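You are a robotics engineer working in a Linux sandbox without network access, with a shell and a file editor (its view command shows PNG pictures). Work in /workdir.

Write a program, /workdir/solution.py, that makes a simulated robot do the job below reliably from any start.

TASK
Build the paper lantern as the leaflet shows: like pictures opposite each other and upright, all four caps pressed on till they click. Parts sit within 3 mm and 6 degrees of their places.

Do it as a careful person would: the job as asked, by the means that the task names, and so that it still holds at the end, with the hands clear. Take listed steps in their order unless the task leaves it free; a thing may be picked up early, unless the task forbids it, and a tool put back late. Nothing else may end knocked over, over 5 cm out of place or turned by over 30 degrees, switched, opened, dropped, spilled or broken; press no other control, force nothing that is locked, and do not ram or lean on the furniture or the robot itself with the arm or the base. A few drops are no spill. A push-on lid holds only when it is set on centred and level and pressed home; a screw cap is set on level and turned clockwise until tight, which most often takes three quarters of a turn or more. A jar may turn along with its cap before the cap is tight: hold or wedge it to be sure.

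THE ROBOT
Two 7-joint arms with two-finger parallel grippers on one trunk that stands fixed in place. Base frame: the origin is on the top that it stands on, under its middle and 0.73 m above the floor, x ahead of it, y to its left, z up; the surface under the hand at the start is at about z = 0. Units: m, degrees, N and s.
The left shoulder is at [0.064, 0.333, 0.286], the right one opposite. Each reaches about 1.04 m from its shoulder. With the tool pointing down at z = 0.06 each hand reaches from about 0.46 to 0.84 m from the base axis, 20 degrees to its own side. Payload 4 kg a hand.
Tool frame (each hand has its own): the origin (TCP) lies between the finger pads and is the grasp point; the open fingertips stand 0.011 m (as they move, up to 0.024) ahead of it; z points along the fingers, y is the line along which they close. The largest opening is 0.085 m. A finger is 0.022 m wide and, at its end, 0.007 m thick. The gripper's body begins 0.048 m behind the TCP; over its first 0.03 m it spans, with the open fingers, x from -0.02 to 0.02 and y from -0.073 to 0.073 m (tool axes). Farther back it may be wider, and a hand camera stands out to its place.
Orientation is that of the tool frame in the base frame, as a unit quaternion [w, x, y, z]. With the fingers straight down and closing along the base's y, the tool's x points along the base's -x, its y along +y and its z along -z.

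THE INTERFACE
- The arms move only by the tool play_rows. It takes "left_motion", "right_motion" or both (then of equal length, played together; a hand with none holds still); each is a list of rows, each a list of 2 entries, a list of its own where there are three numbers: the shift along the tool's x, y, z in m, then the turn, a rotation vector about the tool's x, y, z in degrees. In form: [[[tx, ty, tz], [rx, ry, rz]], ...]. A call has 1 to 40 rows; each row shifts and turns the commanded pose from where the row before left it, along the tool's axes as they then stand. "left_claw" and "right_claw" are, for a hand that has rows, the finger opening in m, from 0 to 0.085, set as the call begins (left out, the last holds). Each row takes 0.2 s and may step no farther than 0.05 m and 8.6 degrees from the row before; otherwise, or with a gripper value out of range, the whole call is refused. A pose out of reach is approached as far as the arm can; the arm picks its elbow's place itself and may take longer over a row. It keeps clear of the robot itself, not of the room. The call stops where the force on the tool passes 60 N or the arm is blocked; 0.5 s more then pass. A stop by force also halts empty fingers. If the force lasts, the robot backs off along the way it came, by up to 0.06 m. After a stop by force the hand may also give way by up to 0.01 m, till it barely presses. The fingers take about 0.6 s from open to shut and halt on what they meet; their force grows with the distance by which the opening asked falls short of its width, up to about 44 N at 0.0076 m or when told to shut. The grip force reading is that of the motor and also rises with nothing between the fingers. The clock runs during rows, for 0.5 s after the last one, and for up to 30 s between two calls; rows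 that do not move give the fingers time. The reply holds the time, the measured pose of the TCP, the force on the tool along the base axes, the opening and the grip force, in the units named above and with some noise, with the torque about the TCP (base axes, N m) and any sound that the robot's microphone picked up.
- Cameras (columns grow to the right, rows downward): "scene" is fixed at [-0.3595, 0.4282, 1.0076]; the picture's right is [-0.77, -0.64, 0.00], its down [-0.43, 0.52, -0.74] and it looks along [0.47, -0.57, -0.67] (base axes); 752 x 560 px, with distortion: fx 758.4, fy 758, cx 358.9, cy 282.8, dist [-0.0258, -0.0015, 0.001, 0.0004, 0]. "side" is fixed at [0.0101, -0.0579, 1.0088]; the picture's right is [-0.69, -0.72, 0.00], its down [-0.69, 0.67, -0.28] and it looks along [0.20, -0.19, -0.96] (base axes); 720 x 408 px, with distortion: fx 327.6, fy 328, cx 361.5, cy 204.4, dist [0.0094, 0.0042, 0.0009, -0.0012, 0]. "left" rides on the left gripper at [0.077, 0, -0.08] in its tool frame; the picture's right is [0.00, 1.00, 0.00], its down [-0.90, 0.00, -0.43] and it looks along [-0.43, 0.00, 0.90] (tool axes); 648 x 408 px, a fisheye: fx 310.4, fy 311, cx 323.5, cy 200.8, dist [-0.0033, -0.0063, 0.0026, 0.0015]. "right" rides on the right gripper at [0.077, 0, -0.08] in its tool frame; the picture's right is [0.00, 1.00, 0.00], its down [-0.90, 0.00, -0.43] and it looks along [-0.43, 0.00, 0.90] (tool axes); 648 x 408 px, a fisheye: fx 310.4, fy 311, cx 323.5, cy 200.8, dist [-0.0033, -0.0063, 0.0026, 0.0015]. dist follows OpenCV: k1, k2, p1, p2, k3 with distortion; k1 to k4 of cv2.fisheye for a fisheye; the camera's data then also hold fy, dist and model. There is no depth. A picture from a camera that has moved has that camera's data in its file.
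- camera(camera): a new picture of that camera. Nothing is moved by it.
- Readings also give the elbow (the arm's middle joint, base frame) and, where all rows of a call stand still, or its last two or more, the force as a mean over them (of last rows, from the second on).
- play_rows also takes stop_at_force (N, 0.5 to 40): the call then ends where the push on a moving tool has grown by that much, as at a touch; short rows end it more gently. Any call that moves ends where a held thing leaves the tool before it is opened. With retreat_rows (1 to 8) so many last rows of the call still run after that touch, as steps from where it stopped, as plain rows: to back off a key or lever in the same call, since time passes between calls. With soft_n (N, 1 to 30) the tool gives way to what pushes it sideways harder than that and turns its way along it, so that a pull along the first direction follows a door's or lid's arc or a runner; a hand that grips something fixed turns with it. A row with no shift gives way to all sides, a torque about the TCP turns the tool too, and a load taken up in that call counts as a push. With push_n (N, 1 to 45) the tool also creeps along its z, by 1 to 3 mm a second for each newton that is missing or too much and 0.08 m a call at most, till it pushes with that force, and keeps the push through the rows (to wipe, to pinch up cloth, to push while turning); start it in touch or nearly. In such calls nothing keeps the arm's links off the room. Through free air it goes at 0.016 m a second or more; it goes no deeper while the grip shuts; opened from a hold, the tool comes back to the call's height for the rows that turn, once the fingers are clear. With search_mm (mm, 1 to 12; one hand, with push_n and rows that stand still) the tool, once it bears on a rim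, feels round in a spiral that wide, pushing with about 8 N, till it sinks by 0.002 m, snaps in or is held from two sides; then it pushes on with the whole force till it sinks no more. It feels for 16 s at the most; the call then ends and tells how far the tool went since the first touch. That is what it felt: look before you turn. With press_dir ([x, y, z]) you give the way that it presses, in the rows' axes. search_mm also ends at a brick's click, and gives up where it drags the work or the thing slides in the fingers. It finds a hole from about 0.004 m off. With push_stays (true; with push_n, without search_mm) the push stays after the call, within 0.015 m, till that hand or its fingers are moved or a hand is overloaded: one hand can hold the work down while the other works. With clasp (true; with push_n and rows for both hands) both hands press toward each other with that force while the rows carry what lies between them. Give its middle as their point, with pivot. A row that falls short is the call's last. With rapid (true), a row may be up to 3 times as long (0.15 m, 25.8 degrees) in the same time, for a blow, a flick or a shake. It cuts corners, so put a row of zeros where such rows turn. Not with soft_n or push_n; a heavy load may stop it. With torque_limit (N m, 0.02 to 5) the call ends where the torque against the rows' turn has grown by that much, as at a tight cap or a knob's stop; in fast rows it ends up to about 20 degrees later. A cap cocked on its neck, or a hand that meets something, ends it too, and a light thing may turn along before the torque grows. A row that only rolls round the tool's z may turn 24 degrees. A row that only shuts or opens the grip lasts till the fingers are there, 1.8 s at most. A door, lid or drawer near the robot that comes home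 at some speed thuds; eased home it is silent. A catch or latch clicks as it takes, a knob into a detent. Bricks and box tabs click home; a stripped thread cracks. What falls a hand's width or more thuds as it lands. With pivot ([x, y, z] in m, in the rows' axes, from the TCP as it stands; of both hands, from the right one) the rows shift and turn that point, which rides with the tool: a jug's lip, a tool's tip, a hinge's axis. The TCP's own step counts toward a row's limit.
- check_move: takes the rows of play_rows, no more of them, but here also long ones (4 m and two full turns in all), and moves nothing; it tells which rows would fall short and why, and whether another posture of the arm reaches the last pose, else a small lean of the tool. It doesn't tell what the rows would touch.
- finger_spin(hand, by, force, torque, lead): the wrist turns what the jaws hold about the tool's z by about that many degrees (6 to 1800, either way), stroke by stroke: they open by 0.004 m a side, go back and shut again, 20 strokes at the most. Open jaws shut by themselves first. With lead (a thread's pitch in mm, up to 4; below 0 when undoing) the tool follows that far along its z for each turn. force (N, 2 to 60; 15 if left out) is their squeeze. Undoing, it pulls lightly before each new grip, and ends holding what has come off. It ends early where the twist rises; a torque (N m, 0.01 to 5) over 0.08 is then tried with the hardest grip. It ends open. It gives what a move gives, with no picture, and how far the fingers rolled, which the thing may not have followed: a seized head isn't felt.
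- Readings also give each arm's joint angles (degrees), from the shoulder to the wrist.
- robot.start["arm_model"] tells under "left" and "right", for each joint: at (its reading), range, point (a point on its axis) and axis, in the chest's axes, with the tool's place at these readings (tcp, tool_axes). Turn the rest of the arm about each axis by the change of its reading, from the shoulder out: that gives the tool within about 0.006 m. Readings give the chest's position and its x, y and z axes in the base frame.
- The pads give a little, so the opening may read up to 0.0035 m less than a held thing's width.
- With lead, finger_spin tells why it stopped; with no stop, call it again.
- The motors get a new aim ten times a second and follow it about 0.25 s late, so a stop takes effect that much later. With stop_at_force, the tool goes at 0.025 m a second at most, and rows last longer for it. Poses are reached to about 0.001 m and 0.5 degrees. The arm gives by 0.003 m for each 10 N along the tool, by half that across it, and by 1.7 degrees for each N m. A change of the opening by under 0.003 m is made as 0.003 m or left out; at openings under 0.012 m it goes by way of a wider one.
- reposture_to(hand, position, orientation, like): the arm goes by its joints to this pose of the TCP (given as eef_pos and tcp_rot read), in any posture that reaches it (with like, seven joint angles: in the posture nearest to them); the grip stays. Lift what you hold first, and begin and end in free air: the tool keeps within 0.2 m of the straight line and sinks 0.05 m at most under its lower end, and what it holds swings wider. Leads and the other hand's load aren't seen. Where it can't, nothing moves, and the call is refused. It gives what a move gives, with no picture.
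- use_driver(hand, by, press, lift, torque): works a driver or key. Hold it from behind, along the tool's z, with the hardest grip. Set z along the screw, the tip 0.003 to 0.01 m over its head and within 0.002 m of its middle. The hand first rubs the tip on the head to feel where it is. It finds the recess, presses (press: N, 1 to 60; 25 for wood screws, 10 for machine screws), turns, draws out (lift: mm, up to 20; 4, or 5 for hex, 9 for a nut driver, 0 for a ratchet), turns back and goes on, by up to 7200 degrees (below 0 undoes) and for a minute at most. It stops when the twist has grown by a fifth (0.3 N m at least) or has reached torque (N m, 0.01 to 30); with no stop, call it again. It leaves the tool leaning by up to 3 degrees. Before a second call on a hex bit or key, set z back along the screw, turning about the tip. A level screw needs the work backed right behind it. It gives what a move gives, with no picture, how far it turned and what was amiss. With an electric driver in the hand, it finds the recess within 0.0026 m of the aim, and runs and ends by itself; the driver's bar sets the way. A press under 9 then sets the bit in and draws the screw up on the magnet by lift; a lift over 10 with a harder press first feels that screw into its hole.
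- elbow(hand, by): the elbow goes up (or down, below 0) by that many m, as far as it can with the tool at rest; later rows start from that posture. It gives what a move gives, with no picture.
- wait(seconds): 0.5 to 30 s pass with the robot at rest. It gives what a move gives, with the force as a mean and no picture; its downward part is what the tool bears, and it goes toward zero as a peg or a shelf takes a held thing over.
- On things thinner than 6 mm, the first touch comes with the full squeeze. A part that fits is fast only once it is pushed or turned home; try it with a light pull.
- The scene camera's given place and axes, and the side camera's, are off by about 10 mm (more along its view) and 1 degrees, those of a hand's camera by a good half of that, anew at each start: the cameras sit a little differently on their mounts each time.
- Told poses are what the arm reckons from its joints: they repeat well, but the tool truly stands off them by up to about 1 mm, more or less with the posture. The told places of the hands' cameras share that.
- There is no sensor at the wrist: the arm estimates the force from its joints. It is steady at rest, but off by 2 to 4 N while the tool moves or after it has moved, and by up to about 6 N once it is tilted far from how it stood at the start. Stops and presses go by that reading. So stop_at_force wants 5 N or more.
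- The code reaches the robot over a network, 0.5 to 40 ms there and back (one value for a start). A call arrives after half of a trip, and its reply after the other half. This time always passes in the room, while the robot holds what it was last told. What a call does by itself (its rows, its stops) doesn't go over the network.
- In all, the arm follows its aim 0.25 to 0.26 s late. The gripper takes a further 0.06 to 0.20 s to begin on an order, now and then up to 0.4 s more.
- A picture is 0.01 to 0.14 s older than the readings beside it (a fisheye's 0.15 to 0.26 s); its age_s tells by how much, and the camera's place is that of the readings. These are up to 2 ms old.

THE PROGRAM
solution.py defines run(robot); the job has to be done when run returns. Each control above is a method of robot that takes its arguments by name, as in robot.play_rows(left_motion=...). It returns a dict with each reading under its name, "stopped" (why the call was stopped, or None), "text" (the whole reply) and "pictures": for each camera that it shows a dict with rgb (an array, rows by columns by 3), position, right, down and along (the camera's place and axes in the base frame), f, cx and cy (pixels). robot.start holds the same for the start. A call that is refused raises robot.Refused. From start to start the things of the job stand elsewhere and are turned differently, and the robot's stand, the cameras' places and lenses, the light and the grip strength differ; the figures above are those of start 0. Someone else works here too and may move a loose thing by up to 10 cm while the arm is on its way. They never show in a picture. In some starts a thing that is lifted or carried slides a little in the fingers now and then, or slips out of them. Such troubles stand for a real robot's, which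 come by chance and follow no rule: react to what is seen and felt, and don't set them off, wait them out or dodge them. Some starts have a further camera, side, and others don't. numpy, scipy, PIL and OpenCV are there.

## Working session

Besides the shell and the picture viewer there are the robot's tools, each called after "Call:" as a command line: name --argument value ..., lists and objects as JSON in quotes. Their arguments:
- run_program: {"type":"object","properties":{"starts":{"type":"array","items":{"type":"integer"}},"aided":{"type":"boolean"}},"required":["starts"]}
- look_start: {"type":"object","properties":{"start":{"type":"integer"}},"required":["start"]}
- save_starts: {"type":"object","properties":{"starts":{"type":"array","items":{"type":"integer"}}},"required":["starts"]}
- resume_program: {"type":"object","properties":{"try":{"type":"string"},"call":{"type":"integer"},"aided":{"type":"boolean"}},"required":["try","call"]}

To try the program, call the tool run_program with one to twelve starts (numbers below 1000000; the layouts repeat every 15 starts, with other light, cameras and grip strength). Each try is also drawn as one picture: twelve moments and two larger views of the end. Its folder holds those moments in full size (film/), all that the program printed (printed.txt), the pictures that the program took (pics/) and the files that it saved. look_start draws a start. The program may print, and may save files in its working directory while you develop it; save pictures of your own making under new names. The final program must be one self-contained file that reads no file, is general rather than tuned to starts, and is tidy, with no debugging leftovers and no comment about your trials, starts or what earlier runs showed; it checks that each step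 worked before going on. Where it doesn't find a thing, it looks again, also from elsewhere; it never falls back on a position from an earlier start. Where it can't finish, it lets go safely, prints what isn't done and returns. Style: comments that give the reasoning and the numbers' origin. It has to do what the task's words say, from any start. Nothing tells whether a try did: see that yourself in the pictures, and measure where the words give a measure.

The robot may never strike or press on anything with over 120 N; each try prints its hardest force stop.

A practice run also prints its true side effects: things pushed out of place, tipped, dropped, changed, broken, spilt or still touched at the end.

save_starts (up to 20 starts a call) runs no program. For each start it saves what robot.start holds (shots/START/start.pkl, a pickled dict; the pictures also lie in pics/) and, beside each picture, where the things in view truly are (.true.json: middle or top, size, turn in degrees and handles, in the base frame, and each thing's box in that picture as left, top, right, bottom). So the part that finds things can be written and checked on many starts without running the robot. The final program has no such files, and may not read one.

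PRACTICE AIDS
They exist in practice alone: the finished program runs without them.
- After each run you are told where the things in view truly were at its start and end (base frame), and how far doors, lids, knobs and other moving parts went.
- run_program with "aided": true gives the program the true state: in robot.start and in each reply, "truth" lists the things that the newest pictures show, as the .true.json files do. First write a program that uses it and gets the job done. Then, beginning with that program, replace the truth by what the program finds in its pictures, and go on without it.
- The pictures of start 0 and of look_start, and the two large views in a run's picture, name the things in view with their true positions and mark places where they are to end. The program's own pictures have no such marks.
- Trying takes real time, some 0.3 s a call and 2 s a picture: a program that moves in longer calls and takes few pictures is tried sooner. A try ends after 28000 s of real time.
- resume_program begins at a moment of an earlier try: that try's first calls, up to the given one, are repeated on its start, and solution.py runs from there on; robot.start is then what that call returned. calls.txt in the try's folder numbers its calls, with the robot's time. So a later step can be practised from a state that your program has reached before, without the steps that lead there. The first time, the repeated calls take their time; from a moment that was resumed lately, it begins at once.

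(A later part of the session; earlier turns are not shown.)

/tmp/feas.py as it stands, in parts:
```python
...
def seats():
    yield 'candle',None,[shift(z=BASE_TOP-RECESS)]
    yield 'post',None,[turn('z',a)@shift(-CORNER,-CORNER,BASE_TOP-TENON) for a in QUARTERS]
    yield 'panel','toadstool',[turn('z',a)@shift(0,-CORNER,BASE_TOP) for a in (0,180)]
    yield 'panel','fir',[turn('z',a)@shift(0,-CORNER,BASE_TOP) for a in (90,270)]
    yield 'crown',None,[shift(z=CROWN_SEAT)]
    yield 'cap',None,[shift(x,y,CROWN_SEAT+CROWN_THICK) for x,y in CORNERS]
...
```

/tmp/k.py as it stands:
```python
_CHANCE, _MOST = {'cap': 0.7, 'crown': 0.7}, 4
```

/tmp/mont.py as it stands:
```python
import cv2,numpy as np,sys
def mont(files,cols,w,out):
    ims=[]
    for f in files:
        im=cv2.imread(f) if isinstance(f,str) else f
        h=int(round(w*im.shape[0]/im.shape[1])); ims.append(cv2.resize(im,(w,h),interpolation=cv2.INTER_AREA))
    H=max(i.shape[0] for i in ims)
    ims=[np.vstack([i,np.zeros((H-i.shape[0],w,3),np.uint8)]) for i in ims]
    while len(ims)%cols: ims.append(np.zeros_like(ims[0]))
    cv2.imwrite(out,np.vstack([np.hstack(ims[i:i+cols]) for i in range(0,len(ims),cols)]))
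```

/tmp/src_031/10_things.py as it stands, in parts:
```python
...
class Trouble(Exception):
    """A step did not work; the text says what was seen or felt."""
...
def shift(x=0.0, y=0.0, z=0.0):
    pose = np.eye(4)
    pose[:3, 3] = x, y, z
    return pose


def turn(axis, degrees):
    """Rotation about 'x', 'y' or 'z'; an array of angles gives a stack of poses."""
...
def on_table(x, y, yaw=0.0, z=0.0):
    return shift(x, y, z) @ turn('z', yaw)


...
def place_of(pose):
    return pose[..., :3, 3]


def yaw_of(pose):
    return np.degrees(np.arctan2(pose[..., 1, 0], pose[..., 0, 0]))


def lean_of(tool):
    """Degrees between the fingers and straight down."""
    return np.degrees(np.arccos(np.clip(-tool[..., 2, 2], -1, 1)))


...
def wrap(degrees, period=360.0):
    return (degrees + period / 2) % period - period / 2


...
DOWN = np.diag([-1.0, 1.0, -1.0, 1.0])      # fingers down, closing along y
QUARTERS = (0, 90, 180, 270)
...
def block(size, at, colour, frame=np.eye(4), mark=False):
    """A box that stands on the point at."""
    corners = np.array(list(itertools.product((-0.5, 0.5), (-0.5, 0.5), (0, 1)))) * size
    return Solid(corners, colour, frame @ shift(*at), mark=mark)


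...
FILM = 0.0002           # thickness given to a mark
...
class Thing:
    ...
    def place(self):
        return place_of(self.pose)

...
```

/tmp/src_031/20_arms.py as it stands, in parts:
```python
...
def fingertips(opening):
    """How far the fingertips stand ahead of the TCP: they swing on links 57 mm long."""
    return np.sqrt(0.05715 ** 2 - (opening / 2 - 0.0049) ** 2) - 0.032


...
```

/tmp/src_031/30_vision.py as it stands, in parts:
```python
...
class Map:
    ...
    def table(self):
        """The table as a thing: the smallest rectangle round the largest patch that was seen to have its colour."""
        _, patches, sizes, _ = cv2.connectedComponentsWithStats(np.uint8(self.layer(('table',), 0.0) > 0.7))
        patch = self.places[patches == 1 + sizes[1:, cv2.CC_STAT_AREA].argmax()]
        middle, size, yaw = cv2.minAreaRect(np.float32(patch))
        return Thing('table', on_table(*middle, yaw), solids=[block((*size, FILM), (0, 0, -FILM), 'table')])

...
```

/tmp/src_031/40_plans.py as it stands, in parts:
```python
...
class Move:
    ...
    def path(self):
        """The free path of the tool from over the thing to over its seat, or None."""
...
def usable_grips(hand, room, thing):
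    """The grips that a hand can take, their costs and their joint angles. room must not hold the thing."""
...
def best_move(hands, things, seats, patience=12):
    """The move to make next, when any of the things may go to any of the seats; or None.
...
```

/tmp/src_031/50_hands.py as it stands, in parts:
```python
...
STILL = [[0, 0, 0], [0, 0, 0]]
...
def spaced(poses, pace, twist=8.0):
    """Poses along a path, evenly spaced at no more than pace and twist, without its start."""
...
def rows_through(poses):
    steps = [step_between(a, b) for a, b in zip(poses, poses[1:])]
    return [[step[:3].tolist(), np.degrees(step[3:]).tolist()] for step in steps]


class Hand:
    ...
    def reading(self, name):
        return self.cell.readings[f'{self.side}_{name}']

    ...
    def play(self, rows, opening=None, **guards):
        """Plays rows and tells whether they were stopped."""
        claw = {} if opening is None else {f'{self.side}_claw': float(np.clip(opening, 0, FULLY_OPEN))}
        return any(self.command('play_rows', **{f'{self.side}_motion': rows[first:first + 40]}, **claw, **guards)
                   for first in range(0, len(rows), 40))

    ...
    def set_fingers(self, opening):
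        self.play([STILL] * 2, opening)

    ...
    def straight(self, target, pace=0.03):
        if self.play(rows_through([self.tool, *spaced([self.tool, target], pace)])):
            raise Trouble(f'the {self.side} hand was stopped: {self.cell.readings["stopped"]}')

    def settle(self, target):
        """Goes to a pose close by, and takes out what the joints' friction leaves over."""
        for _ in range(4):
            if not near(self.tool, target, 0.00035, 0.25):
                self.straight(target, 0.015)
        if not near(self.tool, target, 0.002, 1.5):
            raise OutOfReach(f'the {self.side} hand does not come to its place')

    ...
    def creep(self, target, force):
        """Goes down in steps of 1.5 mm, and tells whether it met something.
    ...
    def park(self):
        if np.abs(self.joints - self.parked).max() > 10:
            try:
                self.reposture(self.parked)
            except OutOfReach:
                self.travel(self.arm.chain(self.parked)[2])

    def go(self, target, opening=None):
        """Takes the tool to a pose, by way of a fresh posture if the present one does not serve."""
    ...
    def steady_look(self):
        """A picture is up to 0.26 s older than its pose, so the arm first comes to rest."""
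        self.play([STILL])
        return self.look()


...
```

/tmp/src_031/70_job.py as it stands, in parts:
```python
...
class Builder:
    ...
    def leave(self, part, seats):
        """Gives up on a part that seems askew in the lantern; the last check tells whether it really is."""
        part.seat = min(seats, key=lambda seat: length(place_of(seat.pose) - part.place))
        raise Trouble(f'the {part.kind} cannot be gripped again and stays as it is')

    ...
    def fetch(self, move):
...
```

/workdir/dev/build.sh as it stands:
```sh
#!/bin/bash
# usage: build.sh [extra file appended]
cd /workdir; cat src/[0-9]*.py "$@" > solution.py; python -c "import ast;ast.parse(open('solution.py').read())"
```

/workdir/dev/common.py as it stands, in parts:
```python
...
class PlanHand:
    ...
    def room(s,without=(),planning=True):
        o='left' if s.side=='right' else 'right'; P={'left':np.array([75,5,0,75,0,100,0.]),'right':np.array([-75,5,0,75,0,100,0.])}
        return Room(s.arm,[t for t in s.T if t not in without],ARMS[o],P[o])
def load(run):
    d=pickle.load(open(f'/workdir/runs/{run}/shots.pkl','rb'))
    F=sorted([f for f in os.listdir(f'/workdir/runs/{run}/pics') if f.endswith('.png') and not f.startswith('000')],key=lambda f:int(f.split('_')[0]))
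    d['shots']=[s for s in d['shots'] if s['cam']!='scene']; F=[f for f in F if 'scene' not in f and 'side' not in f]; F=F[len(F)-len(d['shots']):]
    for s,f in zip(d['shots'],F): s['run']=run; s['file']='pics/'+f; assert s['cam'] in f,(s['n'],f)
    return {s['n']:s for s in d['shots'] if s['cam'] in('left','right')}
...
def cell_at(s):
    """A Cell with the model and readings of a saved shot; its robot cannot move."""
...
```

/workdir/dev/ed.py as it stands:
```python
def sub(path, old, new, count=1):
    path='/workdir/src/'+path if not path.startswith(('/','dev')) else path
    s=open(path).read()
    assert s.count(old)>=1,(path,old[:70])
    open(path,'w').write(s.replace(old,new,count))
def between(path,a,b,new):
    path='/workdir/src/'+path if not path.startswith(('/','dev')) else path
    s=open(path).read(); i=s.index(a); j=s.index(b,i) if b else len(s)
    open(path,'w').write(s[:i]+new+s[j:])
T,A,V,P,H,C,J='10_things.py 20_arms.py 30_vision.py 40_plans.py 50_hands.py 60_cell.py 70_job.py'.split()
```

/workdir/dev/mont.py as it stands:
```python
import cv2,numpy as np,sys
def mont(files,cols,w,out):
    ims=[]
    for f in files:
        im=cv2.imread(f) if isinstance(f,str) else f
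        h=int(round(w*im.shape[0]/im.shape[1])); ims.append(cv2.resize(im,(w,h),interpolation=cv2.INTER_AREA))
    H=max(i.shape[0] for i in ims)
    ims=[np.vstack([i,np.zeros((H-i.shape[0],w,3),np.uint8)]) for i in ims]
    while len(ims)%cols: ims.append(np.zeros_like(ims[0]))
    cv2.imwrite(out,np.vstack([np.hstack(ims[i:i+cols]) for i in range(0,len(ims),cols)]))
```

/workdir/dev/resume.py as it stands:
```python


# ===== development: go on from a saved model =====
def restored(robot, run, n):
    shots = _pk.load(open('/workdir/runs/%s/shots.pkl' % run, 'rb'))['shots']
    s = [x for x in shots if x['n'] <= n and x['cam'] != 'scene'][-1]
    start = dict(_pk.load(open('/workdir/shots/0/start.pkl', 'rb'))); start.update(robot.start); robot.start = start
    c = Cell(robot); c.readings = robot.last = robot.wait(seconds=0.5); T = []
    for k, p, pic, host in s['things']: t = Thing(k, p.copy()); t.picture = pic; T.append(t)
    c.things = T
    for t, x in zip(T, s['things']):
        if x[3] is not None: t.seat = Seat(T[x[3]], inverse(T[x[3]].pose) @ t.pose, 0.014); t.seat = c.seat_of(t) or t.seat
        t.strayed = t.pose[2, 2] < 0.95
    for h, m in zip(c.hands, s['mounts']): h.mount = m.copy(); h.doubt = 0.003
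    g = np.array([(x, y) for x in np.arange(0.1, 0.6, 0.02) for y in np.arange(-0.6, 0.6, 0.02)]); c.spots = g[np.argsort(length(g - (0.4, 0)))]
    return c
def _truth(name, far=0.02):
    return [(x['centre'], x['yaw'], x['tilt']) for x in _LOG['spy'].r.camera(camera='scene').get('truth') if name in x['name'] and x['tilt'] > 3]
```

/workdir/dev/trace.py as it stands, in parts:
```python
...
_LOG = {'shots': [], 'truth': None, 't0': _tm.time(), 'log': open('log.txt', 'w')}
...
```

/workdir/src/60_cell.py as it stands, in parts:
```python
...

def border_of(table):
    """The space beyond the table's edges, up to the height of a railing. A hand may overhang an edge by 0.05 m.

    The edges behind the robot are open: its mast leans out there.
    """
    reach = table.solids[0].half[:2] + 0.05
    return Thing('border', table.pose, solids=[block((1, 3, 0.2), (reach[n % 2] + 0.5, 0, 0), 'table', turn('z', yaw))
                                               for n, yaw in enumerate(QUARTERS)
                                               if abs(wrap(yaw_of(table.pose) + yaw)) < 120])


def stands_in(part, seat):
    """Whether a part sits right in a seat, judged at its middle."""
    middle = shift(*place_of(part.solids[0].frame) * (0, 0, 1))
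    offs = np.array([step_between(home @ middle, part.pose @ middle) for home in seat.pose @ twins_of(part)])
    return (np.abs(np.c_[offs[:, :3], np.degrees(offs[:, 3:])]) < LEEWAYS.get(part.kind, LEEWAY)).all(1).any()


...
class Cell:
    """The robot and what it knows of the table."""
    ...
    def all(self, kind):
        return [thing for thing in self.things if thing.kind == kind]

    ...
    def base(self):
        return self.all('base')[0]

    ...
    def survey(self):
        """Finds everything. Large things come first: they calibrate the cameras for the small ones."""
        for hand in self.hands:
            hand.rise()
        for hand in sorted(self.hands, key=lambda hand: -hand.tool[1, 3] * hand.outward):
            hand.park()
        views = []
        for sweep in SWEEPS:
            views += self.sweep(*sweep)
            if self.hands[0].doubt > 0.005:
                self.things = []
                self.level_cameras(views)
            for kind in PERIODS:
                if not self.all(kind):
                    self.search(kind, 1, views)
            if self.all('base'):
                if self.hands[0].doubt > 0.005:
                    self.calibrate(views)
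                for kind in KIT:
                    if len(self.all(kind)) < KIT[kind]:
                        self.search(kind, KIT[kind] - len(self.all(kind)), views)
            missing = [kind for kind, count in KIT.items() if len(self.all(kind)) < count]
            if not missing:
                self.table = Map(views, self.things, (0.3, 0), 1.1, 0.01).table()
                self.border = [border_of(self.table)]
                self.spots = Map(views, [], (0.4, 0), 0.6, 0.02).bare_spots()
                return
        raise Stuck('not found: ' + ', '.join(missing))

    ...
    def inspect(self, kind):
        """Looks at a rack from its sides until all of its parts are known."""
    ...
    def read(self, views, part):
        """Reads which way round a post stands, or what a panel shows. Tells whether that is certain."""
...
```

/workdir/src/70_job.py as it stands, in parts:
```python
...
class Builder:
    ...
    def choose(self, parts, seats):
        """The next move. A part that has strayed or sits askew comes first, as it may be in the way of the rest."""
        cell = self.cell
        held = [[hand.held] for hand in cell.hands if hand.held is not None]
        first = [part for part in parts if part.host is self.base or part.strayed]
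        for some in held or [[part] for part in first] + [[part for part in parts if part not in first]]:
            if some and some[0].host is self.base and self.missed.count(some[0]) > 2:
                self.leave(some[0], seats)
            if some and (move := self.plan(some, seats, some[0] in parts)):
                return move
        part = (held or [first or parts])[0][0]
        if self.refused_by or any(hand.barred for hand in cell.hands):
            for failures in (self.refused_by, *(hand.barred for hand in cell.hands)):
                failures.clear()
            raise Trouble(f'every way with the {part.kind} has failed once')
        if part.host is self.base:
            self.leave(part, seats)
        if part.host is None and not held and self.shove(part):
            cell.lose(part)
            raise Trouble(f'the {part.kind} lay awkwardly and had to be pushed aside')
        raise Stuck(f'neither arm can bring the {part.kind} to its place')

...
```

View /tmp/m.png

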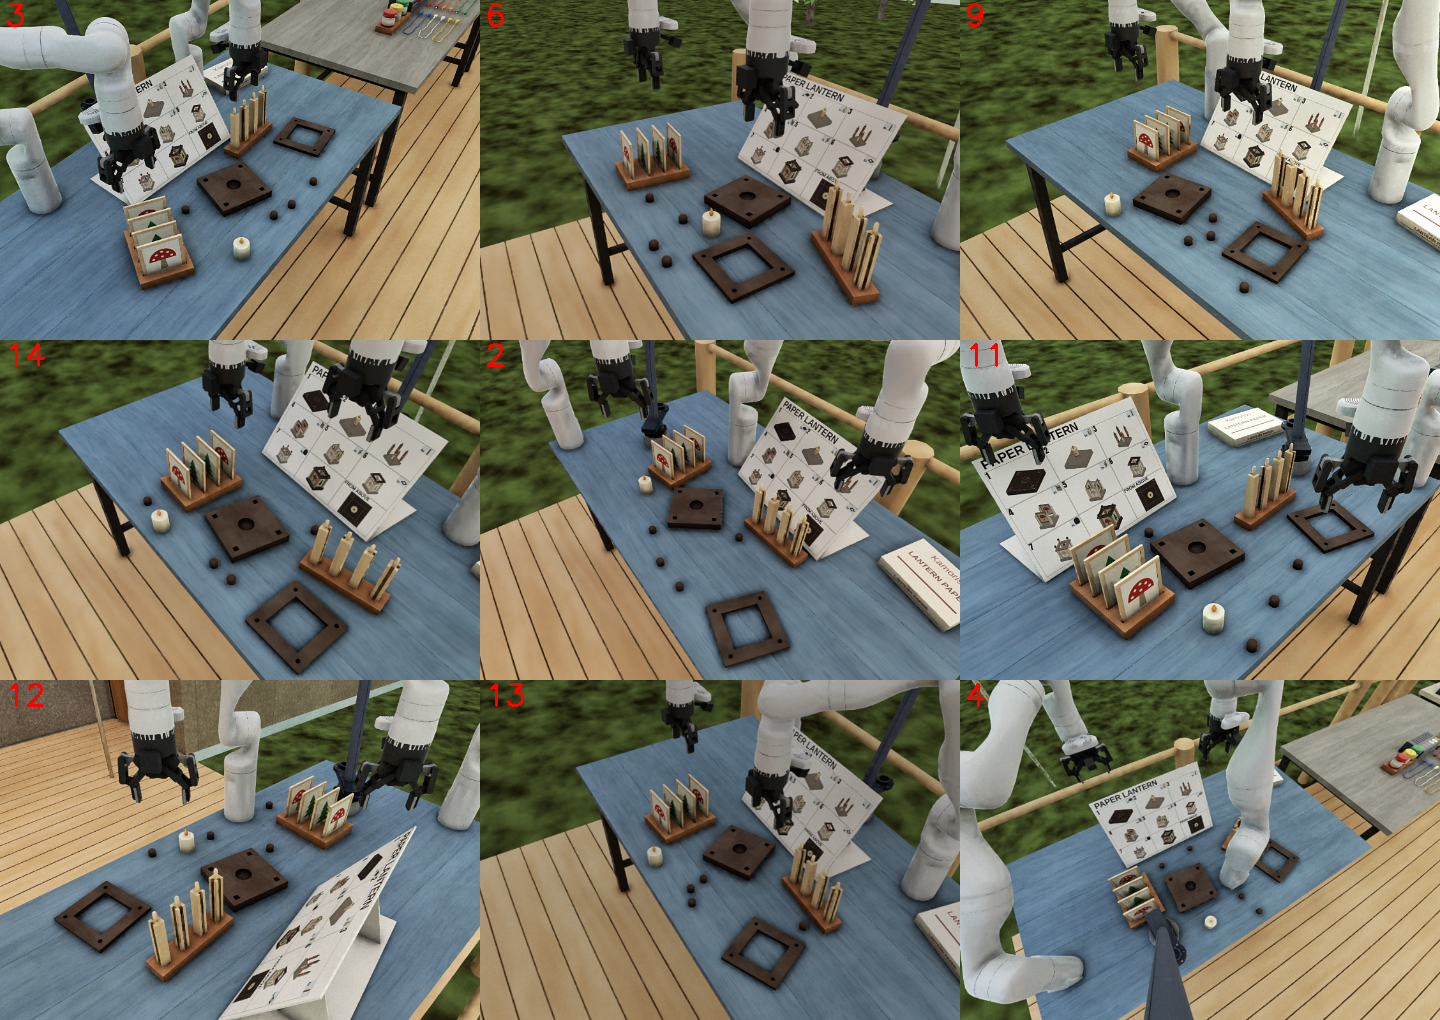

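```bash
cd /workdir; python - <<'E'
import sys; sys.path.insert(0,'dev')
from ed import *
between(C,'def border_of(','def stands_in(','''def border_of(table, leaflet):
    """The space beyond the table's edges, up to the height of a railing. A hand may overhang an edge by 0.05 m.

    The edge that the leaflet faces is open, as that is where its reader would stand.
    """
    reach, front = table.solids[0].half[:2] + 0.05, yaw_of(leaflet.pose) - 90 - yaw_of(table.pose)
    return Thing('border', table.pose, solids=[block((1, 3, 0.2), (reach[n % 2] + 0.5, 0, 0), 'table', turn('z', yaw))
                                               for n, yaw in enumerate(QUARTERS) if abs(wrap(yaw - front)) > 45])


''')
sub(C,"border_of(self.table)]","border_of(self.table, *self.all('leaflet'))]")
E
dev/build.sh; cat >> dev/common.py <<'E'
def laid_out(s):
    """The cell of a layout as it was known at the first fetch."""
    r,n,pose,half=pickle.load(open('/workdir/dev/lay/lay%d.pkl'%s,'rb')); c=cell_at(load(r)[n])
    c.table=Thing('table',pose,solids=[block((*(2*half[:2]),FILM),(0,0,-FILM),'table')]); c.border=[border_of(c.table,*c.all('leaflet'))]
    return c
E
mkdir -p dev/lay; cp /tmp/lay*.pkl dev/lay/; ls runs | grep -E "start(13|28|43|58|73|88|103|118|133|1003)$"; cat > /tmp/c6.py <<'E'
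import sys; sys.path.insert(0,'/workdir/dev')
from common import *
for s in range(15):
    if s==13: continue
    c=laid_out(s); out=[]
    for t in c.things:
        if t.kind in ('cap','candle','crown'):
            n=[]
            for b in (c.border,[]):
                keep,c.border=c.border,b; n.append(sum(len(usable_grips(h,h.room([t],planning=True),t)[0]) for h in c.hands)); c.border=keep
            out.append('%s %d/%d'%(t.kind[:3],*n))
    print(s,len(c.border[0].solids),round(wrap(yaw_of(c.all('leaflet')[0].pose)-yaw_of(c.table.pose),90)),out)
E
OPENBLAS_NUM_THREADS=1 python /tmp/c6.py
```

```text
004_start13
005_start13
006_start13
007_start13
008_start28
009_start103
009_start118
009_start13
009_start133
009_start43
009_start58
009_start73
009_start88
010_start13
014_start13
028_start1003
0 3 -6 ['cro 35/49', 'can 19/22', 'cap 9/9', 'cap 9/9', 'cap 0/0', 'cap 6/6']
1 3 5 ['cro 24/24', 'can 52/52', 'cap 46/46', 'cap 15/15', 'cap 24/24', 'cap 7/7']
2 3 -8 ['cro 92/92', 'can 83/83', 'cap 28/28', 'cap 112/112', 'cap 106/106', 'cap 74/74']
3 3 -5 ['cro 113/115', 'can 74/74', 'cap 91/91', 'cap 62/62', 'cap 90/90', 'cap 71/71']
4 3 0 ['cro 36/36', 'can 22/22', 'cap 4/4', 'cap 8/8', 'cap 39/39', 'cap 32/32']
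5 3 -9 ['cro 98/98', 'can 111/111', 'cap 65/65', 'cap 115/115', 'cap 42/42', 'cap 117/117']
6 3 2 ['cro 146/146', 'can 115/115', 'cap 91/91', 'cap 59/59', 'cap 79/79', 'cap 63/63']
7 3 1 ['cro 30/30', 'can 9/9', 'cap 31/31', 'cap 55/55', 'cap 25/25', 'cap 53/53']
8 3 -7 ['cro 73/73', 'can 26/26', 'cap 34/34', 'cap 2/2', 'cap 10/10', 'cap 1/1']
9 3 -1 ['cro 147/147', 'can 75/75', 'cap 107/107', 'cap 98/98', 'cap 101/101', 'cap 75/75']
10 3 -6 ['cro 41/41', 'can 48/48', 'cap 13/13', 'cap 25/25', 'cap 2/2', 'cap 3/3']
11 3 5 ['cro 182/182', 'can 70/70', 'cap 28/28', 'cap 118/118', 'cap 101/101', 'cap 67/67']
12 3 13 ['cro 98/98', 'can 29/29', 'cap 45/45', 'cap 15/15', 'cap 41/41', 'cap 2/2']
14 3 -3 ['cro 124/124', 'can 59/59', 'cap 76/76', 'cap 93/93', 'cap 90/90', 'cap 39/39']
```

```bash
cd /workdir; python - <<'E'
import sys; sys.path.insert(0,'dev')
from ed import *
sub(J,'''        if part.host is self.base:
            self.leave(part, seats)
        if part.host is None''','''        if part.host is self.base:
            self.leave(part, seats)
        if not part.strayed:
            part.strayed = True
            raise Trouble(f'none of the usual grips serves for the {part.kind}')
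        if part.host is None''')
E
dev/build.sh; cat > /tmp/c7.py <<'E'
import sys; sys.path.insert(0,'/workdir/dev')
from common import *
for s in (0,8,10,12):
    c=laid_out(s); out=[]; c.things=[t for t in c.things if t.kind!='candle']
    for t in c.all('cap'):
        n=[]
        for t.strayed in (False,True): n.append(sum(len(usable_grips(h,h.room([t],planning=True),t)[0]) for h in c.hands))
        out.append('%s %d/%d'%(t.place[:2],*n))
    print(s,out)
for r in ('024_start3','032_start2000','032_start2001'):
    S=load(r); n=190 if r[:3]=='024' else max(S); n=max(k for k in S if k<=n); c=cell_at(S[n]); print(r,n)
    for t in c.things: print('  ',t.kind,t.middle,round(yaw_of(t.pose)),t.pose[:3,2] if t.strayed else '', t.pose[:3,0] if t.strayed else '')
E
OPENBLAS_NUM_THREADS=1 python /tmp/c7.py; grep -n "END" runs/032_start200[01]/printed.txt | grep toad; ls runs/032_start2000/pics | tail -5;  ls runs/032_start2001/pics | tail -5
```

```text
0 ['[ 0.17  -0.351] 9/73', '[ 0.14  -0.434] 9/58', '[ 0.026 -0.255] 1/9', '[ 0.057 -0.069] 6/64']
8 ['[ 0.221 -0.34 ] 34/275', '[-0.015 -0.252] 2/21', '[ 0.156 -0.394] 10/77', '[0.097 0.043] 1/29']
10 ['[ 0.069 -0.155] 36/304', '[ 0.258 -0.309] 25/207', '[-0.005 -0.25 ] 2/20', '[-0.017 -0.348] 3/20']
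12 ['[ 0.236 -0.24 ] 45/410', '[ 0.188 -0.408] 19/148', '[ 0.275 -0.558] 43/374', '[ 0.014 -0.235] 2/12']
024_start3 182
   leaflet [0.201 0.013 0.132] 86  
   panel rack [ 0.451 -0.287  0.014] 58  
   panel [ 0.467 -0.298  0.071] 57  
   panel [ 0.429 -0.273  0.071] 58  
   panel [ 0.391 -0.249  0.071] 57  
   post rack [0.37  0.235 0.012] 90  
   post [0.369 0.16  0.094] 90  
   post [0.37  0.21  0.094] 180  
   post [0.37  0.259 0.094] 90  
   post [0.37  0.309 0.094] 0  
   base [0.467 0.016 0.013] 67  
   crown [0.51  0.35  0.006] 6  
   paper box [0.098 0.532 0.013] 79  
   candle [ 0.622 -0.166  0.036] 1  
   cap [ 0.409 -0.129  0.011] 0  
   cap [ 0.619 -0.009  0.011] 0  
   cap [0.637 0.055 0.011] 0  
   cap [0.639 0.172 0.011] 0  
   panel [ 0.535 -0.155  0.003] -4 [ 0.072  0.997 -0.002] [ 0.997 -0.072 -0.018]
032_start2000 452
   leaflet [0.257 0.551 0.132] 36  
   panel rack [0.181 0.053 0.014] 64  
   panel [0.385 0.292 0.091] -160  
   panel [0.198 0.045 0.071] 64  
   panel [0.157 0.065 0.071] 64  
   post rack [0.504 0.48  0.012] 49  
   post [0.478 0.202 0.096] 110  
   post [0.439 0.311 0.096] -160  
   post [0.369 0.163 0.096] 20  
   post [0.33  0.272 0.096] -70  
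   base [0.404 0.237 0.013] 20  
   crown [0.691 0.442 0.006] 66  
   candle [0.404 0.237 0.052] 20  
   cap [0.509 0.322 0.011] 0  
   cap [0.453 0.092 0.011] 0  
   cap [0.222 0.21  0.011] 0  
   cap [0.469 0.042 0.011] 0  
   panel [0.214 0.23  0.02 ] 146 [-0.549 -0.836 -0.012] [-0.788  0.522 -0.326]
032_start2001 548
   leaflet [ 0.164 -0.041  0.132] 92  
   panel rack [ 0.53  -0.286  0.014] 85  
   panel [ 0.549 -0.288  0.071] 85  
   panel [ 0.504 -0.283  0.071] 85  
   panel [0.37  0.035 0.091] -166  
   post rack [0.352 0.274 0.012] 71  
   post [ 0.454 -0.064  0.096] 104  
   post [0.427 0.049 0.096] -166  
   post [0.314 0.021 0.096] -76  
   base [ 0.384 -0.022  0.013] 14  
   crown [0.525 0.17  0.006] 1  
   paper box [0.095 0.531 0.013] 79  
   candle [ 0.384 -0.022  0.052] 14  
   cap [ 0.561 -0.031  0.011] 0  
   cap [ 0.594 -0.158  0.011] 0  
   cap [0.66  0.025 0.011] 0  
   cap [0.658 0.088 0.011] 0  
   post [ 0.341 -0.092  0.096] 14  
   panel [ 0.557 -0.098  0.003] -34 [0.559 0.829 0.   ] [ 0.829 -0.559 -0.   ]
runs/032_start2000/printed.txt:101:END toadstool panel [0.384, 0.292, 0.091] -160.0 0
runs/032_start2000/printed.txt:103:END toadstool panel [0.213, 0.231, 0.02] 147.0 90
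runs/032_start2001/printed.txt:147:END toadstool panel [0.556, -0.099, 0.014] 146.0 79
runs/032_start2001/printed.txt:149:END toadstool panel [0.37, 0.034, 0.091] -167.0 0
487_right.png
494_right.json
494_right.png
501_scene.json
501_scene.png
591_right.png
595_right.json
595_right.png
601_scene.json
601_scene.png
```

```bash
cd /workdir; cat > dev/exp5.py <<'E'


def _run(robot):
    cell = restored(robot, '024_start3', 190); hand = cell.hands[1]
    part = [p for p in cell.all('panel') if p.strayed][0]
    x, y, _ = part.middle
    tool = on_table(x, y, 86, fingertips(0.08) + 0.0054) @ DOWN
    hand.go(shift(z=0.05) @ tool, 0.08)
    hand.settle(shift(z=0.003) @ tool); hand.play([STILL] * 3)
    print('before', hand.reading('opening'), hand.reading('contact_force'), _truth('panel'))
    hand.creep(shift(z=-0.004) @ tool, 3)
    print('pressed', place_of(hand.tool), hand.reading('contact_force'), _truth('panel'))
    for move, yaw, push in (((-0.03, 0, 0), 0, 0), ((0, 0.02, 0), 0, 0), ((0, 0, 0), 30, 0), ((0.02, -0.01, 0), -20, 5), ((-0.02, 0, 0), -20, 10), ((0.0, 0.01, 0), 10, 3)):
        t = shift(*move) @ hand.tool @ turn('z', -yaw)
        hand.play(rows_through([hand.tool, *spaced([hand.tool, t], 0.006, 4)]) + [STILL] * 2, **({'push_n': push} if push else {}))
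        print('moved', move, yaw, push, place_of(hand.tool), round(yaw_of(hand.tool)), hand.reading('contact_force'), _truth('panel'))
    hand.steady_look()
E
dev/build.sh dev/trace.py dev/resume.py dev/exp5.py
```

```text
(no output)
```

Call:
resume_program --try "024_start3" --call 190 --aided true

```text
start 3: the program ran to its end; ended at 319 s after 30 calls; force stops 0; side effects: andon panel0 is still touched; picture: runs/033_start3/film.png
truly, at the start (base frame, m): lantern base middle [0.468, 0.016, 0.013], turned 157.0 degrees; battery candle middle [0.621, -0.165, 0.036], turned -122.0 degrees; grooved post middle [0.37, 0.16, 0.095], turned 90.0 degrees; grooved post middle [0.37, 0.21, 0.095], turned -180.0 degrees; grooved post middle [0.37, 0.26, 0.095], turned 90.0 degrees; grooved post middle [0.37, 0.31, 0.095], turned 0.0 degrees; toadstool panel middle [0.506, -0.322, 0.071], turned 57.0 degrees; fir panel middle [0.468, -0.297, 0.071], turned 57.0 degrees; toadstool panel middle [0.393, -0.249, 0.071], turned 57.0 degrees; fir panel middle [0.431, -0.273, 0.071], turned 57.0 degrees; crown frame middle [0.51, 0.35, 0.006], turned 96.0 degrees; post cap middle [0.639, 0.172, 0.011], turned 50.0 degrees; post cap middle [0.618, -0.009, 0.011], turned 107.0 degrees; post cap middle [0.409, -0.129, 0.011], turned -164.0 degrees; post cap middle [0.636, 0.055, 0.011], turned 165.0 degrees; panel rack middle [0.451, -0.286, 0.014], turned 57.0 degrees
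truly, at the end (base frame, m): lantern base middle [0.468, 0.016, 0.013], turned 157.0 degrees; battery candle middle [0.621, -0.165, 0.036], turned -122.0 degrees; grooved post middle [0.37, 0.16, 0.095], turned 90.0 degrees; grooved post middle [0.37, 0.21, 0.095], turned -180.0 degrees; grooved post middle [0.37, 0.26, 0.095], turned 90.0 degrees; grooved post middle [0.37, 0.31, 0.095], turned 0.0 degrees; toadstool panel middle [0.522, -0.153, 0.003], turned -5.0 degrees; fir panel middle [0.467, -0.297, 0.071], turned 57.0 degrees; toadstool panel middle [0.391, -0.249, 0.071], turned 57.0 degrees; fir panel middle [0.429, -0.273, 0.071], turned 57.0 degrees; crown frame middle [0.51, 0.35, 0.006], turned 96.0 degrees; post cap middle [0.639, 0.172, 0.011], turned 50.0 degrees; post cap middle [0.618, -0.009, 0.011], turned 107.0 degrees; post cap middle [0.409, -0.129, 0.011], turned -164.0 degrees; post cap middle [0.636, 0.055, 0.011], turned 165.0 degrees; panel rack middle [0.448, -0.285, 0.014], turned 57.0 degrees
```

```bash
cd /workdir; grep -v "^END" runs/033_start3/printed.txt | cut -c1-200 | head -20
```

```text
before 0.0801 [0.4, -0.2, -0.4] [([0.534, -0.155, 0.003], -4.0, 90)]
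pressed [ 0.535 -0.155  0.018] [-1.0, -0.5, 6.2] [([0.534, -0.155, 0.003], -4.0, 90)]
moved (-0.03, 0, 0) 0 0 [ 0.508 -0.155  0.018] -94 [3.1, -0.5, 3.6] [([0.519, -0.154, 0.003], -4.0, 90)]
moved (0, 0.02, 0) 0 0 [ 0.506 -0.136  0.017] -94 [-0.1, -3.4, 4.7] [([0.518, -0.153, 0.003], -4.0, 90)]
moved (0, 0, 0) 30 0 [ 0.505 -0.134  0.018] -64 [-2.5, 1.3, 7.8] [([0.522, -0.153, 0.003], -1.0, 90)]
moved (0.02, -0.01, 0) -20 5 [ 0.524 -0.143  0.018] -84 [-3.0, 0.6, 4.9] [([0.526, -0.155, 0.003], -4.0, 90)]
moved (-0.02, 0, 0) -20 10 [ 0.507 -0.144  0.016] -104 [2.3, 1.8, 7.3] [([0.522, -0.157, 0.003], -5.0, 90)]
moved (0.0, 0.01, 0) 10 3 [ 0.505 -0.137  0.018] -95 [-0.9, -1.6, 3.7] [([0.522, -0.153, 0.003], -5.0, 90)]
real time 122 s, cpu 1 s
                                                                                                                                                                                                        
```

```bash
cd /workdir; cat > dev/exp6.py <<'E'


def _run(robot):
    cell = Cell(robot); cell.survey(); cell.inspect('panel')
    b = Builder(cell)
    move = best_move(cell.hands[:1], cell.all('panel'), cell.base.seats['panel']); hand = move.hand
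    b.fetch(move)
    # lean it toward +y over the open table and let go
    pose = on_table(0.45, 0.17, 0, 0.004) @ turn('x', -35)
    for twin in (0, 180):
        try: hand.go(shift(z=0.03) @ pose @ turn('z', twin) @ hand.grip); break
        except OutOfReach: pass
    hand.straight(shift(z=-0.03) @ hand.tool, 0.01); hand.held = None
    hand.set_fingers(0.04); hand.straight(hand.tool @ shift(z=-0.05), 0.01)
    hand.park(); hand.steady_look(); print(_truth('panel'), _LOG['spy'].n)
E
dev/build.sh dev/trace.py dev/resume.py dev/exp6.py
```

```text
(no output)
```

Call:
run_program --starts '[0]' --aided true

```text
start 0: the program ran to its end; ended at 236 s after 148 calls; force stops 0; side effects: none; picture: runs/034_start0/film.png
truly, at the start (base frame, m): lantern base middle [0.272, -0.188, 0.013], turned -66.0 degrees; battery candle middle [0.03, -0.193, 0.036], turned 2.0 degrees; grooved post middle [0.342, -0.397, 0.095], turned -106.0 degrees; grooved post middle [0.329, -0.445, 0.095], turned -16.0 degrees; grooved post middle [0.315, -0.493, 0.095], turned -106.0 degrees; grooved post middle [0.301, -0.541, 0.095], turned 164.0 degrees; toadstool panel middle [0.201, 0.03, 0.071], turned -92.0 degrees; fir panel middle [0.246, 0.029, 0.071], turned -92.0 degrees; toadstool panel middle [0.336, 0.026, 0.071], turned -92.0 degrees; fir panel middle [0.291, 0.027, 0.071], turned -92.0 degrees; crown frame middle [0.061, -0.575, 0.006], turned -9.0 degrees; post cap middle [0.059, -0.069, 0.011], turned -114.0 degrees; post cap middle [0.028, -0.255, 0.011], turned 112.0 degrees; post cap middle [0.17, -0.352, 0.011], turned 143.0 degrees; post cap middle [0.141, -0.434, 0.011], turned -18.0 degrees; panel rack middle [0.266, 0.028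, 0.014], turned -92.0 degrees
truly, at the end (base frame, m): lantern base middle [0.272, -0.188, 0.013], turned -66.0 degrees; battery candle middle [0.03, -0.193, 0.036], turned 2.0 degrees; grooved post middle [0.342, -0.397, 0.095], turned -106.0 degrees; grooved post middle [0.329, -0.445, 0.095], turned -16.0 degrees; grooved post middle [0.315, -0.493, 0.095], turned -106.0 degrees; grooved post middle [0.301, -0.541, 0.095], turned 164.0 degrees; toadstool panel middle [0.202, 0.031, 0.071], turned -92.0 degrees; fir panel middle [0.247, 0.029, 0.071], turned -92.0 degrees; toadstool panel middle [0.337, 0.025, 0.071], turned -92.0 degrees; fir panel middle [0.45, 0.231, 0.003], turned -179.0 degrees; crown frame middle [0.061, -0.575, 0.006], turned -9.0 degrees; post cap middle [0.059, -0.069, 0.011], turned -114.0 degrees; post cap middle [0.028, -0.255, 0.011], turned 112.0 degrees; post cap middle [0.17, -0.352, 0.011], turned 143.0 degrees; post cap middle [0.141, -0.434, 0.011], turned -18.0 degrees
```

```bash
cd /workdir; tail -3 runs/034_start0/calls.txt; cat > dev/exp7.py <<'E'


def _run(robot):
    cell = restored(robot, '034_start0', 147); hand = cell.hands[0]
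    cell.things = [t for t in cell.things if t.kind != 'panel' or t.host]
    (c, yaw, _), = _truth('panel')
    L, H = 0.130, 0.0024
    G = on_table(c[0], c[1], yaw - 90) @ shift(-L / 2)
    def tool(theta, rho, opening, along=0.0, sink=0.0, side=1):
        return (shift(z=-sink) @ G @ turn('y', -theta) @ shift(L + along, 0, H) @ turn('y', rho) @ turn('z', 90 * side) @ DOWN
                @ shift(0, side * opening / 2, -fingertips(opening)))
    flush = lambda opening: np.degrees(np.arcsin((0.0054 - H) / opening))
    def show(what): print(what, place_of(hand.tool), 'lean %.0f' % lean_of(hand.tool), hand.reading('contact_force'), hand.reading('opening'), hand.reading('grasp_force'), _truth('panel'))
    op = 0.082
    hand.go(tool(0, flush(op), op, 0.006, -0.04), op)
    hand.settle(tool(0, flush(op), op, 0.006, -0.001)); show('hover')
    last = tool(0, flush(op), op, -0.004, -0.001); hand.settle(last); show('pushed')
    def step(target, opening=None):
        nonlocal last
        hand.play(rows_through([last, *spaced([last, target], 0.005, 2)]), opening); last = target
    step(tool(0, flush(op), op, -0.004, 0.002)); show('pressed')
    for theta in range(3, 52, 4):
        op -= 0.003
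        step(tool(theta, flush(op), op, -0.004 - theta * 0.00005, 0.002), op); show(theta)
    hand.steady_look()
    for theta in range(55, 101, 5):
        step(tool(theta, theta - 47 + 7 * (theta - 55) / 45, op, -0.0065, 0.002)); show(theta)
    hand.steady_look()
    step(tool(100, 60, op, 0.0, 0.0)); show('let go')
    hand.play([STILL] * 3); show('later')
E
dev/build.sh dev/trace.py dev/resume.py dev/exp7.py
```

```text
146 235.8 s camera
147 235.9 s camera
148 235.9 s camera
```

Call:
resume_program --try "034_start0" --call 147 --aided true

```text
start 0: the program ran to its end; ended at 276 s after 71 calls; force stops 0; side effects: none; picture: runs/035_start0/film.png
truly, at the start (base frame, m): lantern base middle [0.272, -0.188, 0.013], turned -66.0 degrees; battery candle middle [0.03, -0.193, 0.036], turned 2.0 degrees; grooved post middle [0.342, -0.397, 0.095], turned -106.0 degrees; grooved post middle [0.329, -0.445, 0.095], turned -16.0 degrees; grooved post middle [0.315, -0.493, 0.095], turned -106.0 degrees; grooved post middle [0.301, -0.541, 0.095], turned 164.0 degrees; toadstool panel middle [0.201, 0.03, 0.071], turned -92.0 degrees; fir panel middle [0.246, 0.029, 0.071], turned -92.0 degrees; toadstool panel middle [0.336, 0.026, 0.071], turned -92.0 degrees; fir panel middle [0.291, 0.027, 0.071], turned -92.0 degrees; crown frame middle [0.061, -0.575, 0.006], turned -9.0 degrees; post cap middle [0.059, -0.069, 0.011], turned -114.0 degrees; post cap middle [0.028, -0.255, 0.011], turned 112.0 degrees; post cap middle [0.17, -0.352, 0.011], turned 143.0 degrees; post cap middle [0.141, -0.434, 0.011], turned -18.0 degrees; panel rack middle [0.266, 0.028, 0.014], turned -92.0 degrees
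truly, at the end (base frame, m): lantern base middle [0.272, -0.188, 0.013], turned -66.0 degrees; battery candle middle [0.03, -0.193, 0.036], turned 2.0 degrees; grooved post middle [0.342, -0.397, 0.095], turned -106.0 degrees; grooved post middle [0.329, -0.445, 0.095], turned -16.0 degrees; grooved post middle [0.315, -0.493, 0.095], turned -106.0 degrees; grooved post middle [0.301, -0.541, 0.095], turned 164.0 degrees; toadstool panel middle [0.202, 0.031, 0.071], turned -92.0 degrees; fir panel middle [0.247, 0.029, 0.071], turned -92.0 degrees; toadstool panel middle [0.337, 0.025, 0.071], turned -92.0 degrees; fir panel middle [0.449, 0.226, 0.003], turned -179.0 degrees; crown frame middle [0.061, -0.575, 0.006], turned -9.0 degrees; post cap middle [0.059, -0.069, 0.011], turned -114.0 degrees; post cap middle [0.028, -0.255, 0.011], turned 112.0 degrees; post cap middle [0.17, -0.352, 0.011], turned 143.0 degrees; post cap middle [0.141, -0.434, 0.011], turned -18.0 degrees; panel rack middle [0.268, 0.028, 0.014], turned -92.0 degrees
```

```bash
cd /workdir; grep -v "^END" runs/035_start0/printed.txt | cut -c1-160 | head -12
```

```text
hover [0.449 0.262 0.017] lean 2 [1.1, -0.8, -0.5] 0.0823 0.1 [([0.45, 0.231, 0.003], -179.0, 90)]
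pushed [0.45  0.251 0.017] lean 2 [-0.3, -2.1, -0.9] 0.0823 0.1 [([0.45, 0.227, 0.003], -179.0, 90)]
pressed [0.45  0.251 0.016] lean 2 [-0.2, 0.3, 3.3] 0.0823 0.4 [([0.45, 0.226, 0.003], -179.0, 90)]
3 [0.45  0.252 0.02 ] lean 1 [0.9, -0.3, -0.9] 0.0795 0.1 [([0.449, 0.226, 0.003], -179.0, 90)]
7 [0.45  0.251 0.028] lean 5 [1.1, -0.3, -0.6] 0.0764 0.2 [([0.449, 0.226, 0.003], -179.0, 90)]
11 [0.451 0.25  0.035] lean 9 [1.2, -1.9, 0.0] 0.0736 0.1 [([0.449, 0.226, 0.003], -179.0, 90)]
15 [0.451 0.248 0.042] lean 13 [0.7, -1.3, -0.9] 0.0703 0.0 [([0.449, 0.226, 0.003], -179.0, 90)]
19 [0.45  0.246 0.049] lean 17 [1.3, -0.2, -0.7] 0.0675 0.0 [([0.449, 0.226, 0.003], -179.0, 90)]
23 [0.45  0.244 0.055] lean 21 [-0.1, -1.4, -0.3] 0.0644 0.0 [([0.449, 0.226, 0.003], -179.0, 90)]
27 [0.45  0.24  0.062] lean 24 [0.6, -0.9, -1.2] 0.0616 0.0 [([0.449, 0.226, 0.003], -179.0, 90)]
31 [0.45  0.236 0.069] lean 28 [1.5, -1.3, -0.3] 0.0585 0.1 [([0.449, 0.226, 0.003], -179.0, 90)]
35 [0.45  0.231 0.075] lean 32 [0.2, -0.3, -0.3] 0.0557 0.0 [([0.449, 0.226, 0.003], -179.0, 90)]
```

```bash
cd /workdir; python - <<'E'
s=open('dev/exp7.py').read()
a=s.index("    step(tool(0, flush(op), op, -0.004, 0.002))")
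s=s[:a]+'''    step(tool(0, flush(op), op, -0.004, 0.005)); show('pressed')
    for k in range(2):
        op -= 0.0032; step(tool(0, flush(op), op, -0.006 - 0.002 * k, 0.005), op); show('closed')
    for theta in (1, 2, 3, 4, 6, 8, 10, 13, 16, 20):
        op -= 0.0032
        step(tool(theta, flush(op), op, -0.008 - theta * 0.0002, 0.005), op); show(theta)
'''
open('dev/exp7.py','w').write(s)
E
dev/build.sh dev/trace.py dev/resume.py dev/exp7.py
```

```text
(no output)
```

Call:
resume_program --try "034_start0" --call 147 --aided true

```text
start 0: the program ran to its end; ended at 262 s after 41 calls; force stops 0; side effects: none; picture: runs/036_start0/film.png
truly, at the start (base frame, m): lantern base middle [0.272, -0.188, 0.013], turned -66.0 degrees; battery candle middle [0.03, -0.193, 0.036], turned 2.0 degrees; grooved post middle [0.342, -0.397, 0.095], turned -106.0 degrees; grooved post middle [0.329, -0.445, 0.095], turned -16.0 degrees; grooved post middle [0.315, -0.493, 0.095], turned -106.0 degrees; grooved post middle [0.301, -0.541, 0.095], turned 164.0 degrees; toadstool panel middle [0.201, 0.03, 0.071], turned -92.0 degrees; fir panel middle [0.246, 0.029, 0.071], turned -92.0 degrees; toadstool panel middle [0.336, 0.026, 0.071], turned -92.0 degrees; fir panel middle [0.291, 0.027, 0.071], turned -92.0 degrees; crown frame middle [0.061, -0.575, 0.006], turned -9.0 degrees; post cap middle [0.059, -0.069, 0.011], turned -114.0 degrees; post cap middle [0.028, -0.255, 0.011], turned 112.0 degrees; post cap middle [0.17, -0.352, 0.011], turned 143.0 degrees; post cap middle [0.141, -0.434, 0.011], turned -18.0 degrees; panel rack middle [0.266, 0.028, 0.014], turned -92.0 degrees
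truly, at the end (base frame, m): lantern base middle [0.272, -0.188, 0.013], turned -66.0 degrees; battery candle middle [0.03, -0.193, 0.036], turned 2.0 degrees; grooved post middle [0.342, -0.397, 0.095], turned -106.0 degrees; grooved post middle [0.329, -0.445, 0.095], turned -16.0 degrees; grooved post middle [0.315, -0.493, 0.095], turned -106.0 degrees; grooved post middle [0.301, -0.541, 0.095], turned 164.0 degrees; toadstool panel middle [0.202, 0.031, 0.071], turned -92.0 degrees; fir panel middle [0.247, 0.029, 0.071], turned -92.0 degrees; toadstool panel middle [0.337, 0.025, 0.071], turned -92.0 degrees; fir panel middle [0.45, 0.225, 0.003], turned -180.0 degrees; crown frame middle [0.061, -0.575, 0.006], turned -9.0 degrees; post cap middle [0.059, -0.069, 0.011], turned -114.0 degrees; post cap middle [0.028, -0.255, 0.011], turned 112.0 degrees; post cap middle [0.17, -0.352, 0.011], turned 143.0 degrees; post cap middle [0.141, -0.434, 0.011], turned -18.0 degrees; panel rack middle [0.268, 0.028, 0.014], turned -92.0 degrees
```

```bash
cd /workdir; grep -v "^END" runs/036_start0/printed.txt | cut -c1-160 | head -22
```

```text
hover [0.45  0.262 0.017] lean 2 [0.3, -0.5, 1.1] 0.0823 0.0 [([0.45, 0.231, 0.003], -179.0, 90)]
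pushed [0.449 0.251 0.018] lean 2 [0.8, 0.9, 0.1] 0.0823 0.0 [([0.45, 0.225, 0.003], -179.0, 90)]
pressed [0.449 0.25  0.015] lean 3 [-3.0, -1.2, 7.2] 0.0832 3.9 [([0.45, 0.225, 0.003], -179.0, 90)]
closed [0.45  0.252 0.016] lean 3 [0.0, 2.2, 5.5] 0.0804 3.8 [([0.451, 0.22, 0.003], -180.0, 90)]
closed [0.45  0.249 0.018] lean 3 [-0.2, -2.1, 7.8] 0.0764 3.9 [([0.451, 0.22, 0.003], -180.0, 90)]
1 [0.45  0.251 0.019] lean 2 [0.3, -1.8, 7.1] 0.0745 3.4 [([0.451, 0.219, 0.003], -180.0, 90)]
2 [0.45  0.251 0.021] lean 1 [2.2, -1.5, 4.2] 0.0697 2.7 [([0.451, 0.22, 0.003], -180.0, 90)]
3 [0.45  0.253 0.023] lean 0 [0.2, -0.8, 5.2] 0.0661 2.1 [([0.451, 0.222, 0.003], -180.0, 90)]
4 [0.449 0.254 0.024] lean 1 [1.3, -1.5, 1.2] 0.0633 0.5 [([0.45, 0.224, 0.003], -180.0, 90)]
6 [0.45  0.255 0.028] lean 3 [0.4, 0.0, 1.6] 0.0605 0.0 [([0.45, 0.225, 0.003], -180.0, 90)]
8 [0.45  0.254 0.032] lean 5 [-0.5, -1.2, -1.7] 0.0563 0.1 [([0.45, 0.225, 0.003], -180.0, 90)]
10 [0.449 0.254 0.036] lean 7 [0.1, -1.8, -0.5] 0.0532 0.0 [([0.45, 0.225, 0.003], -180.0, 90)]
13 [0.45  0.253 0.042] lean 10 [0.1, -0.5, -0.5] 0.0504 0.1 [([0.45, 0.225, 0.003], -180.0, 90)]
16 [0.449 0.251 0.046] lean 13 [0.9, -1.4, -0.8] 0.0473 0.0 [([0.45, 0.225, 0.003], -180.0, 90)]
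20 [0.449 0.248 0.053] lean 16 [1.5, -1.3, 0.1] 0.0431 0.1 [([0.45, 0.225, 0.003], -180.0, 90)]
real time 28 s, cpu 1 s
                                                                                                                                                                
```

```bash
cd /workdir; cat > dev/exp7.py <<'E'


def _run(robot):
    cell = restored(robot, '034_start0', 147); hand = cell.hands[0]
    cell.things = [t for t in cell.things if t.kind != 'panel' or t.host]
    (c, yaw, _), = _truth('panel')
    L, H, SIG = 0.104, 0.002, _SIG
    G = on_table(c[0], c[1], yaw - 180) @ shift(-L / 2)
    def tool(theta, rho, opening, along=0.0, sink=0.0, side=1):
        return (shift(z=-sink) @ G @ turn('y', -theta) @ shift(L + along, 0, H) @ turn('y', rho) @ turn('x', -SIG) @ shift(0, -0.011 * np.sign(SIG), 0) @ turn('z', 90 * side) @ DOWN
                @ shift(0, side * opening / 2, -fingertips(opening)))
    flush = lambda opening: np.degrees(np.arcsin((0.0054 - H) / opening))
    def show(what): print(what, place_of(hand.tool), 'lean %.0f' % lean_of(hand.tool), hand.reading('contact_force'), hand.reading('opening'), hand.reading('grasp_force'), _truth('panel'))
    op = 0.082
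    hand.go(tool(0, flush(op), op, 0.006, -0.04), op)
    hand.settle(tool(0, flush(op), op, 0.006, -0.001)); show('hover')
    last = tool(0, flush(op), op, -0.004, -0.001); hand.settle(last); show('pushed')
    def step(target, opening=None):
        nonlocal last
        hand.play(rows_through([last, *spaced([last, target], 0.005, 2)]), opening); last = target
    step(tool(0, flush(op), op, -0.004, 0.003)); show('pressed')
    step(tool(0, flush(op), op, -0.008, 0.003)); show('shoved')
    for theta in (2, 4, 8, 12, 16, 22, 30, 40, 50):
        G = G @ shift(-0.002)
        step(tool(theta, flush(op), op, -0.008, 0.003)); show(theta)
E
echo "_SIG = 0" > /tmp/k.py; dev/build.sh dev/trace.py dev/resume.py dev/exp7.py /tmp/k.py
```

```text
(no output)
```

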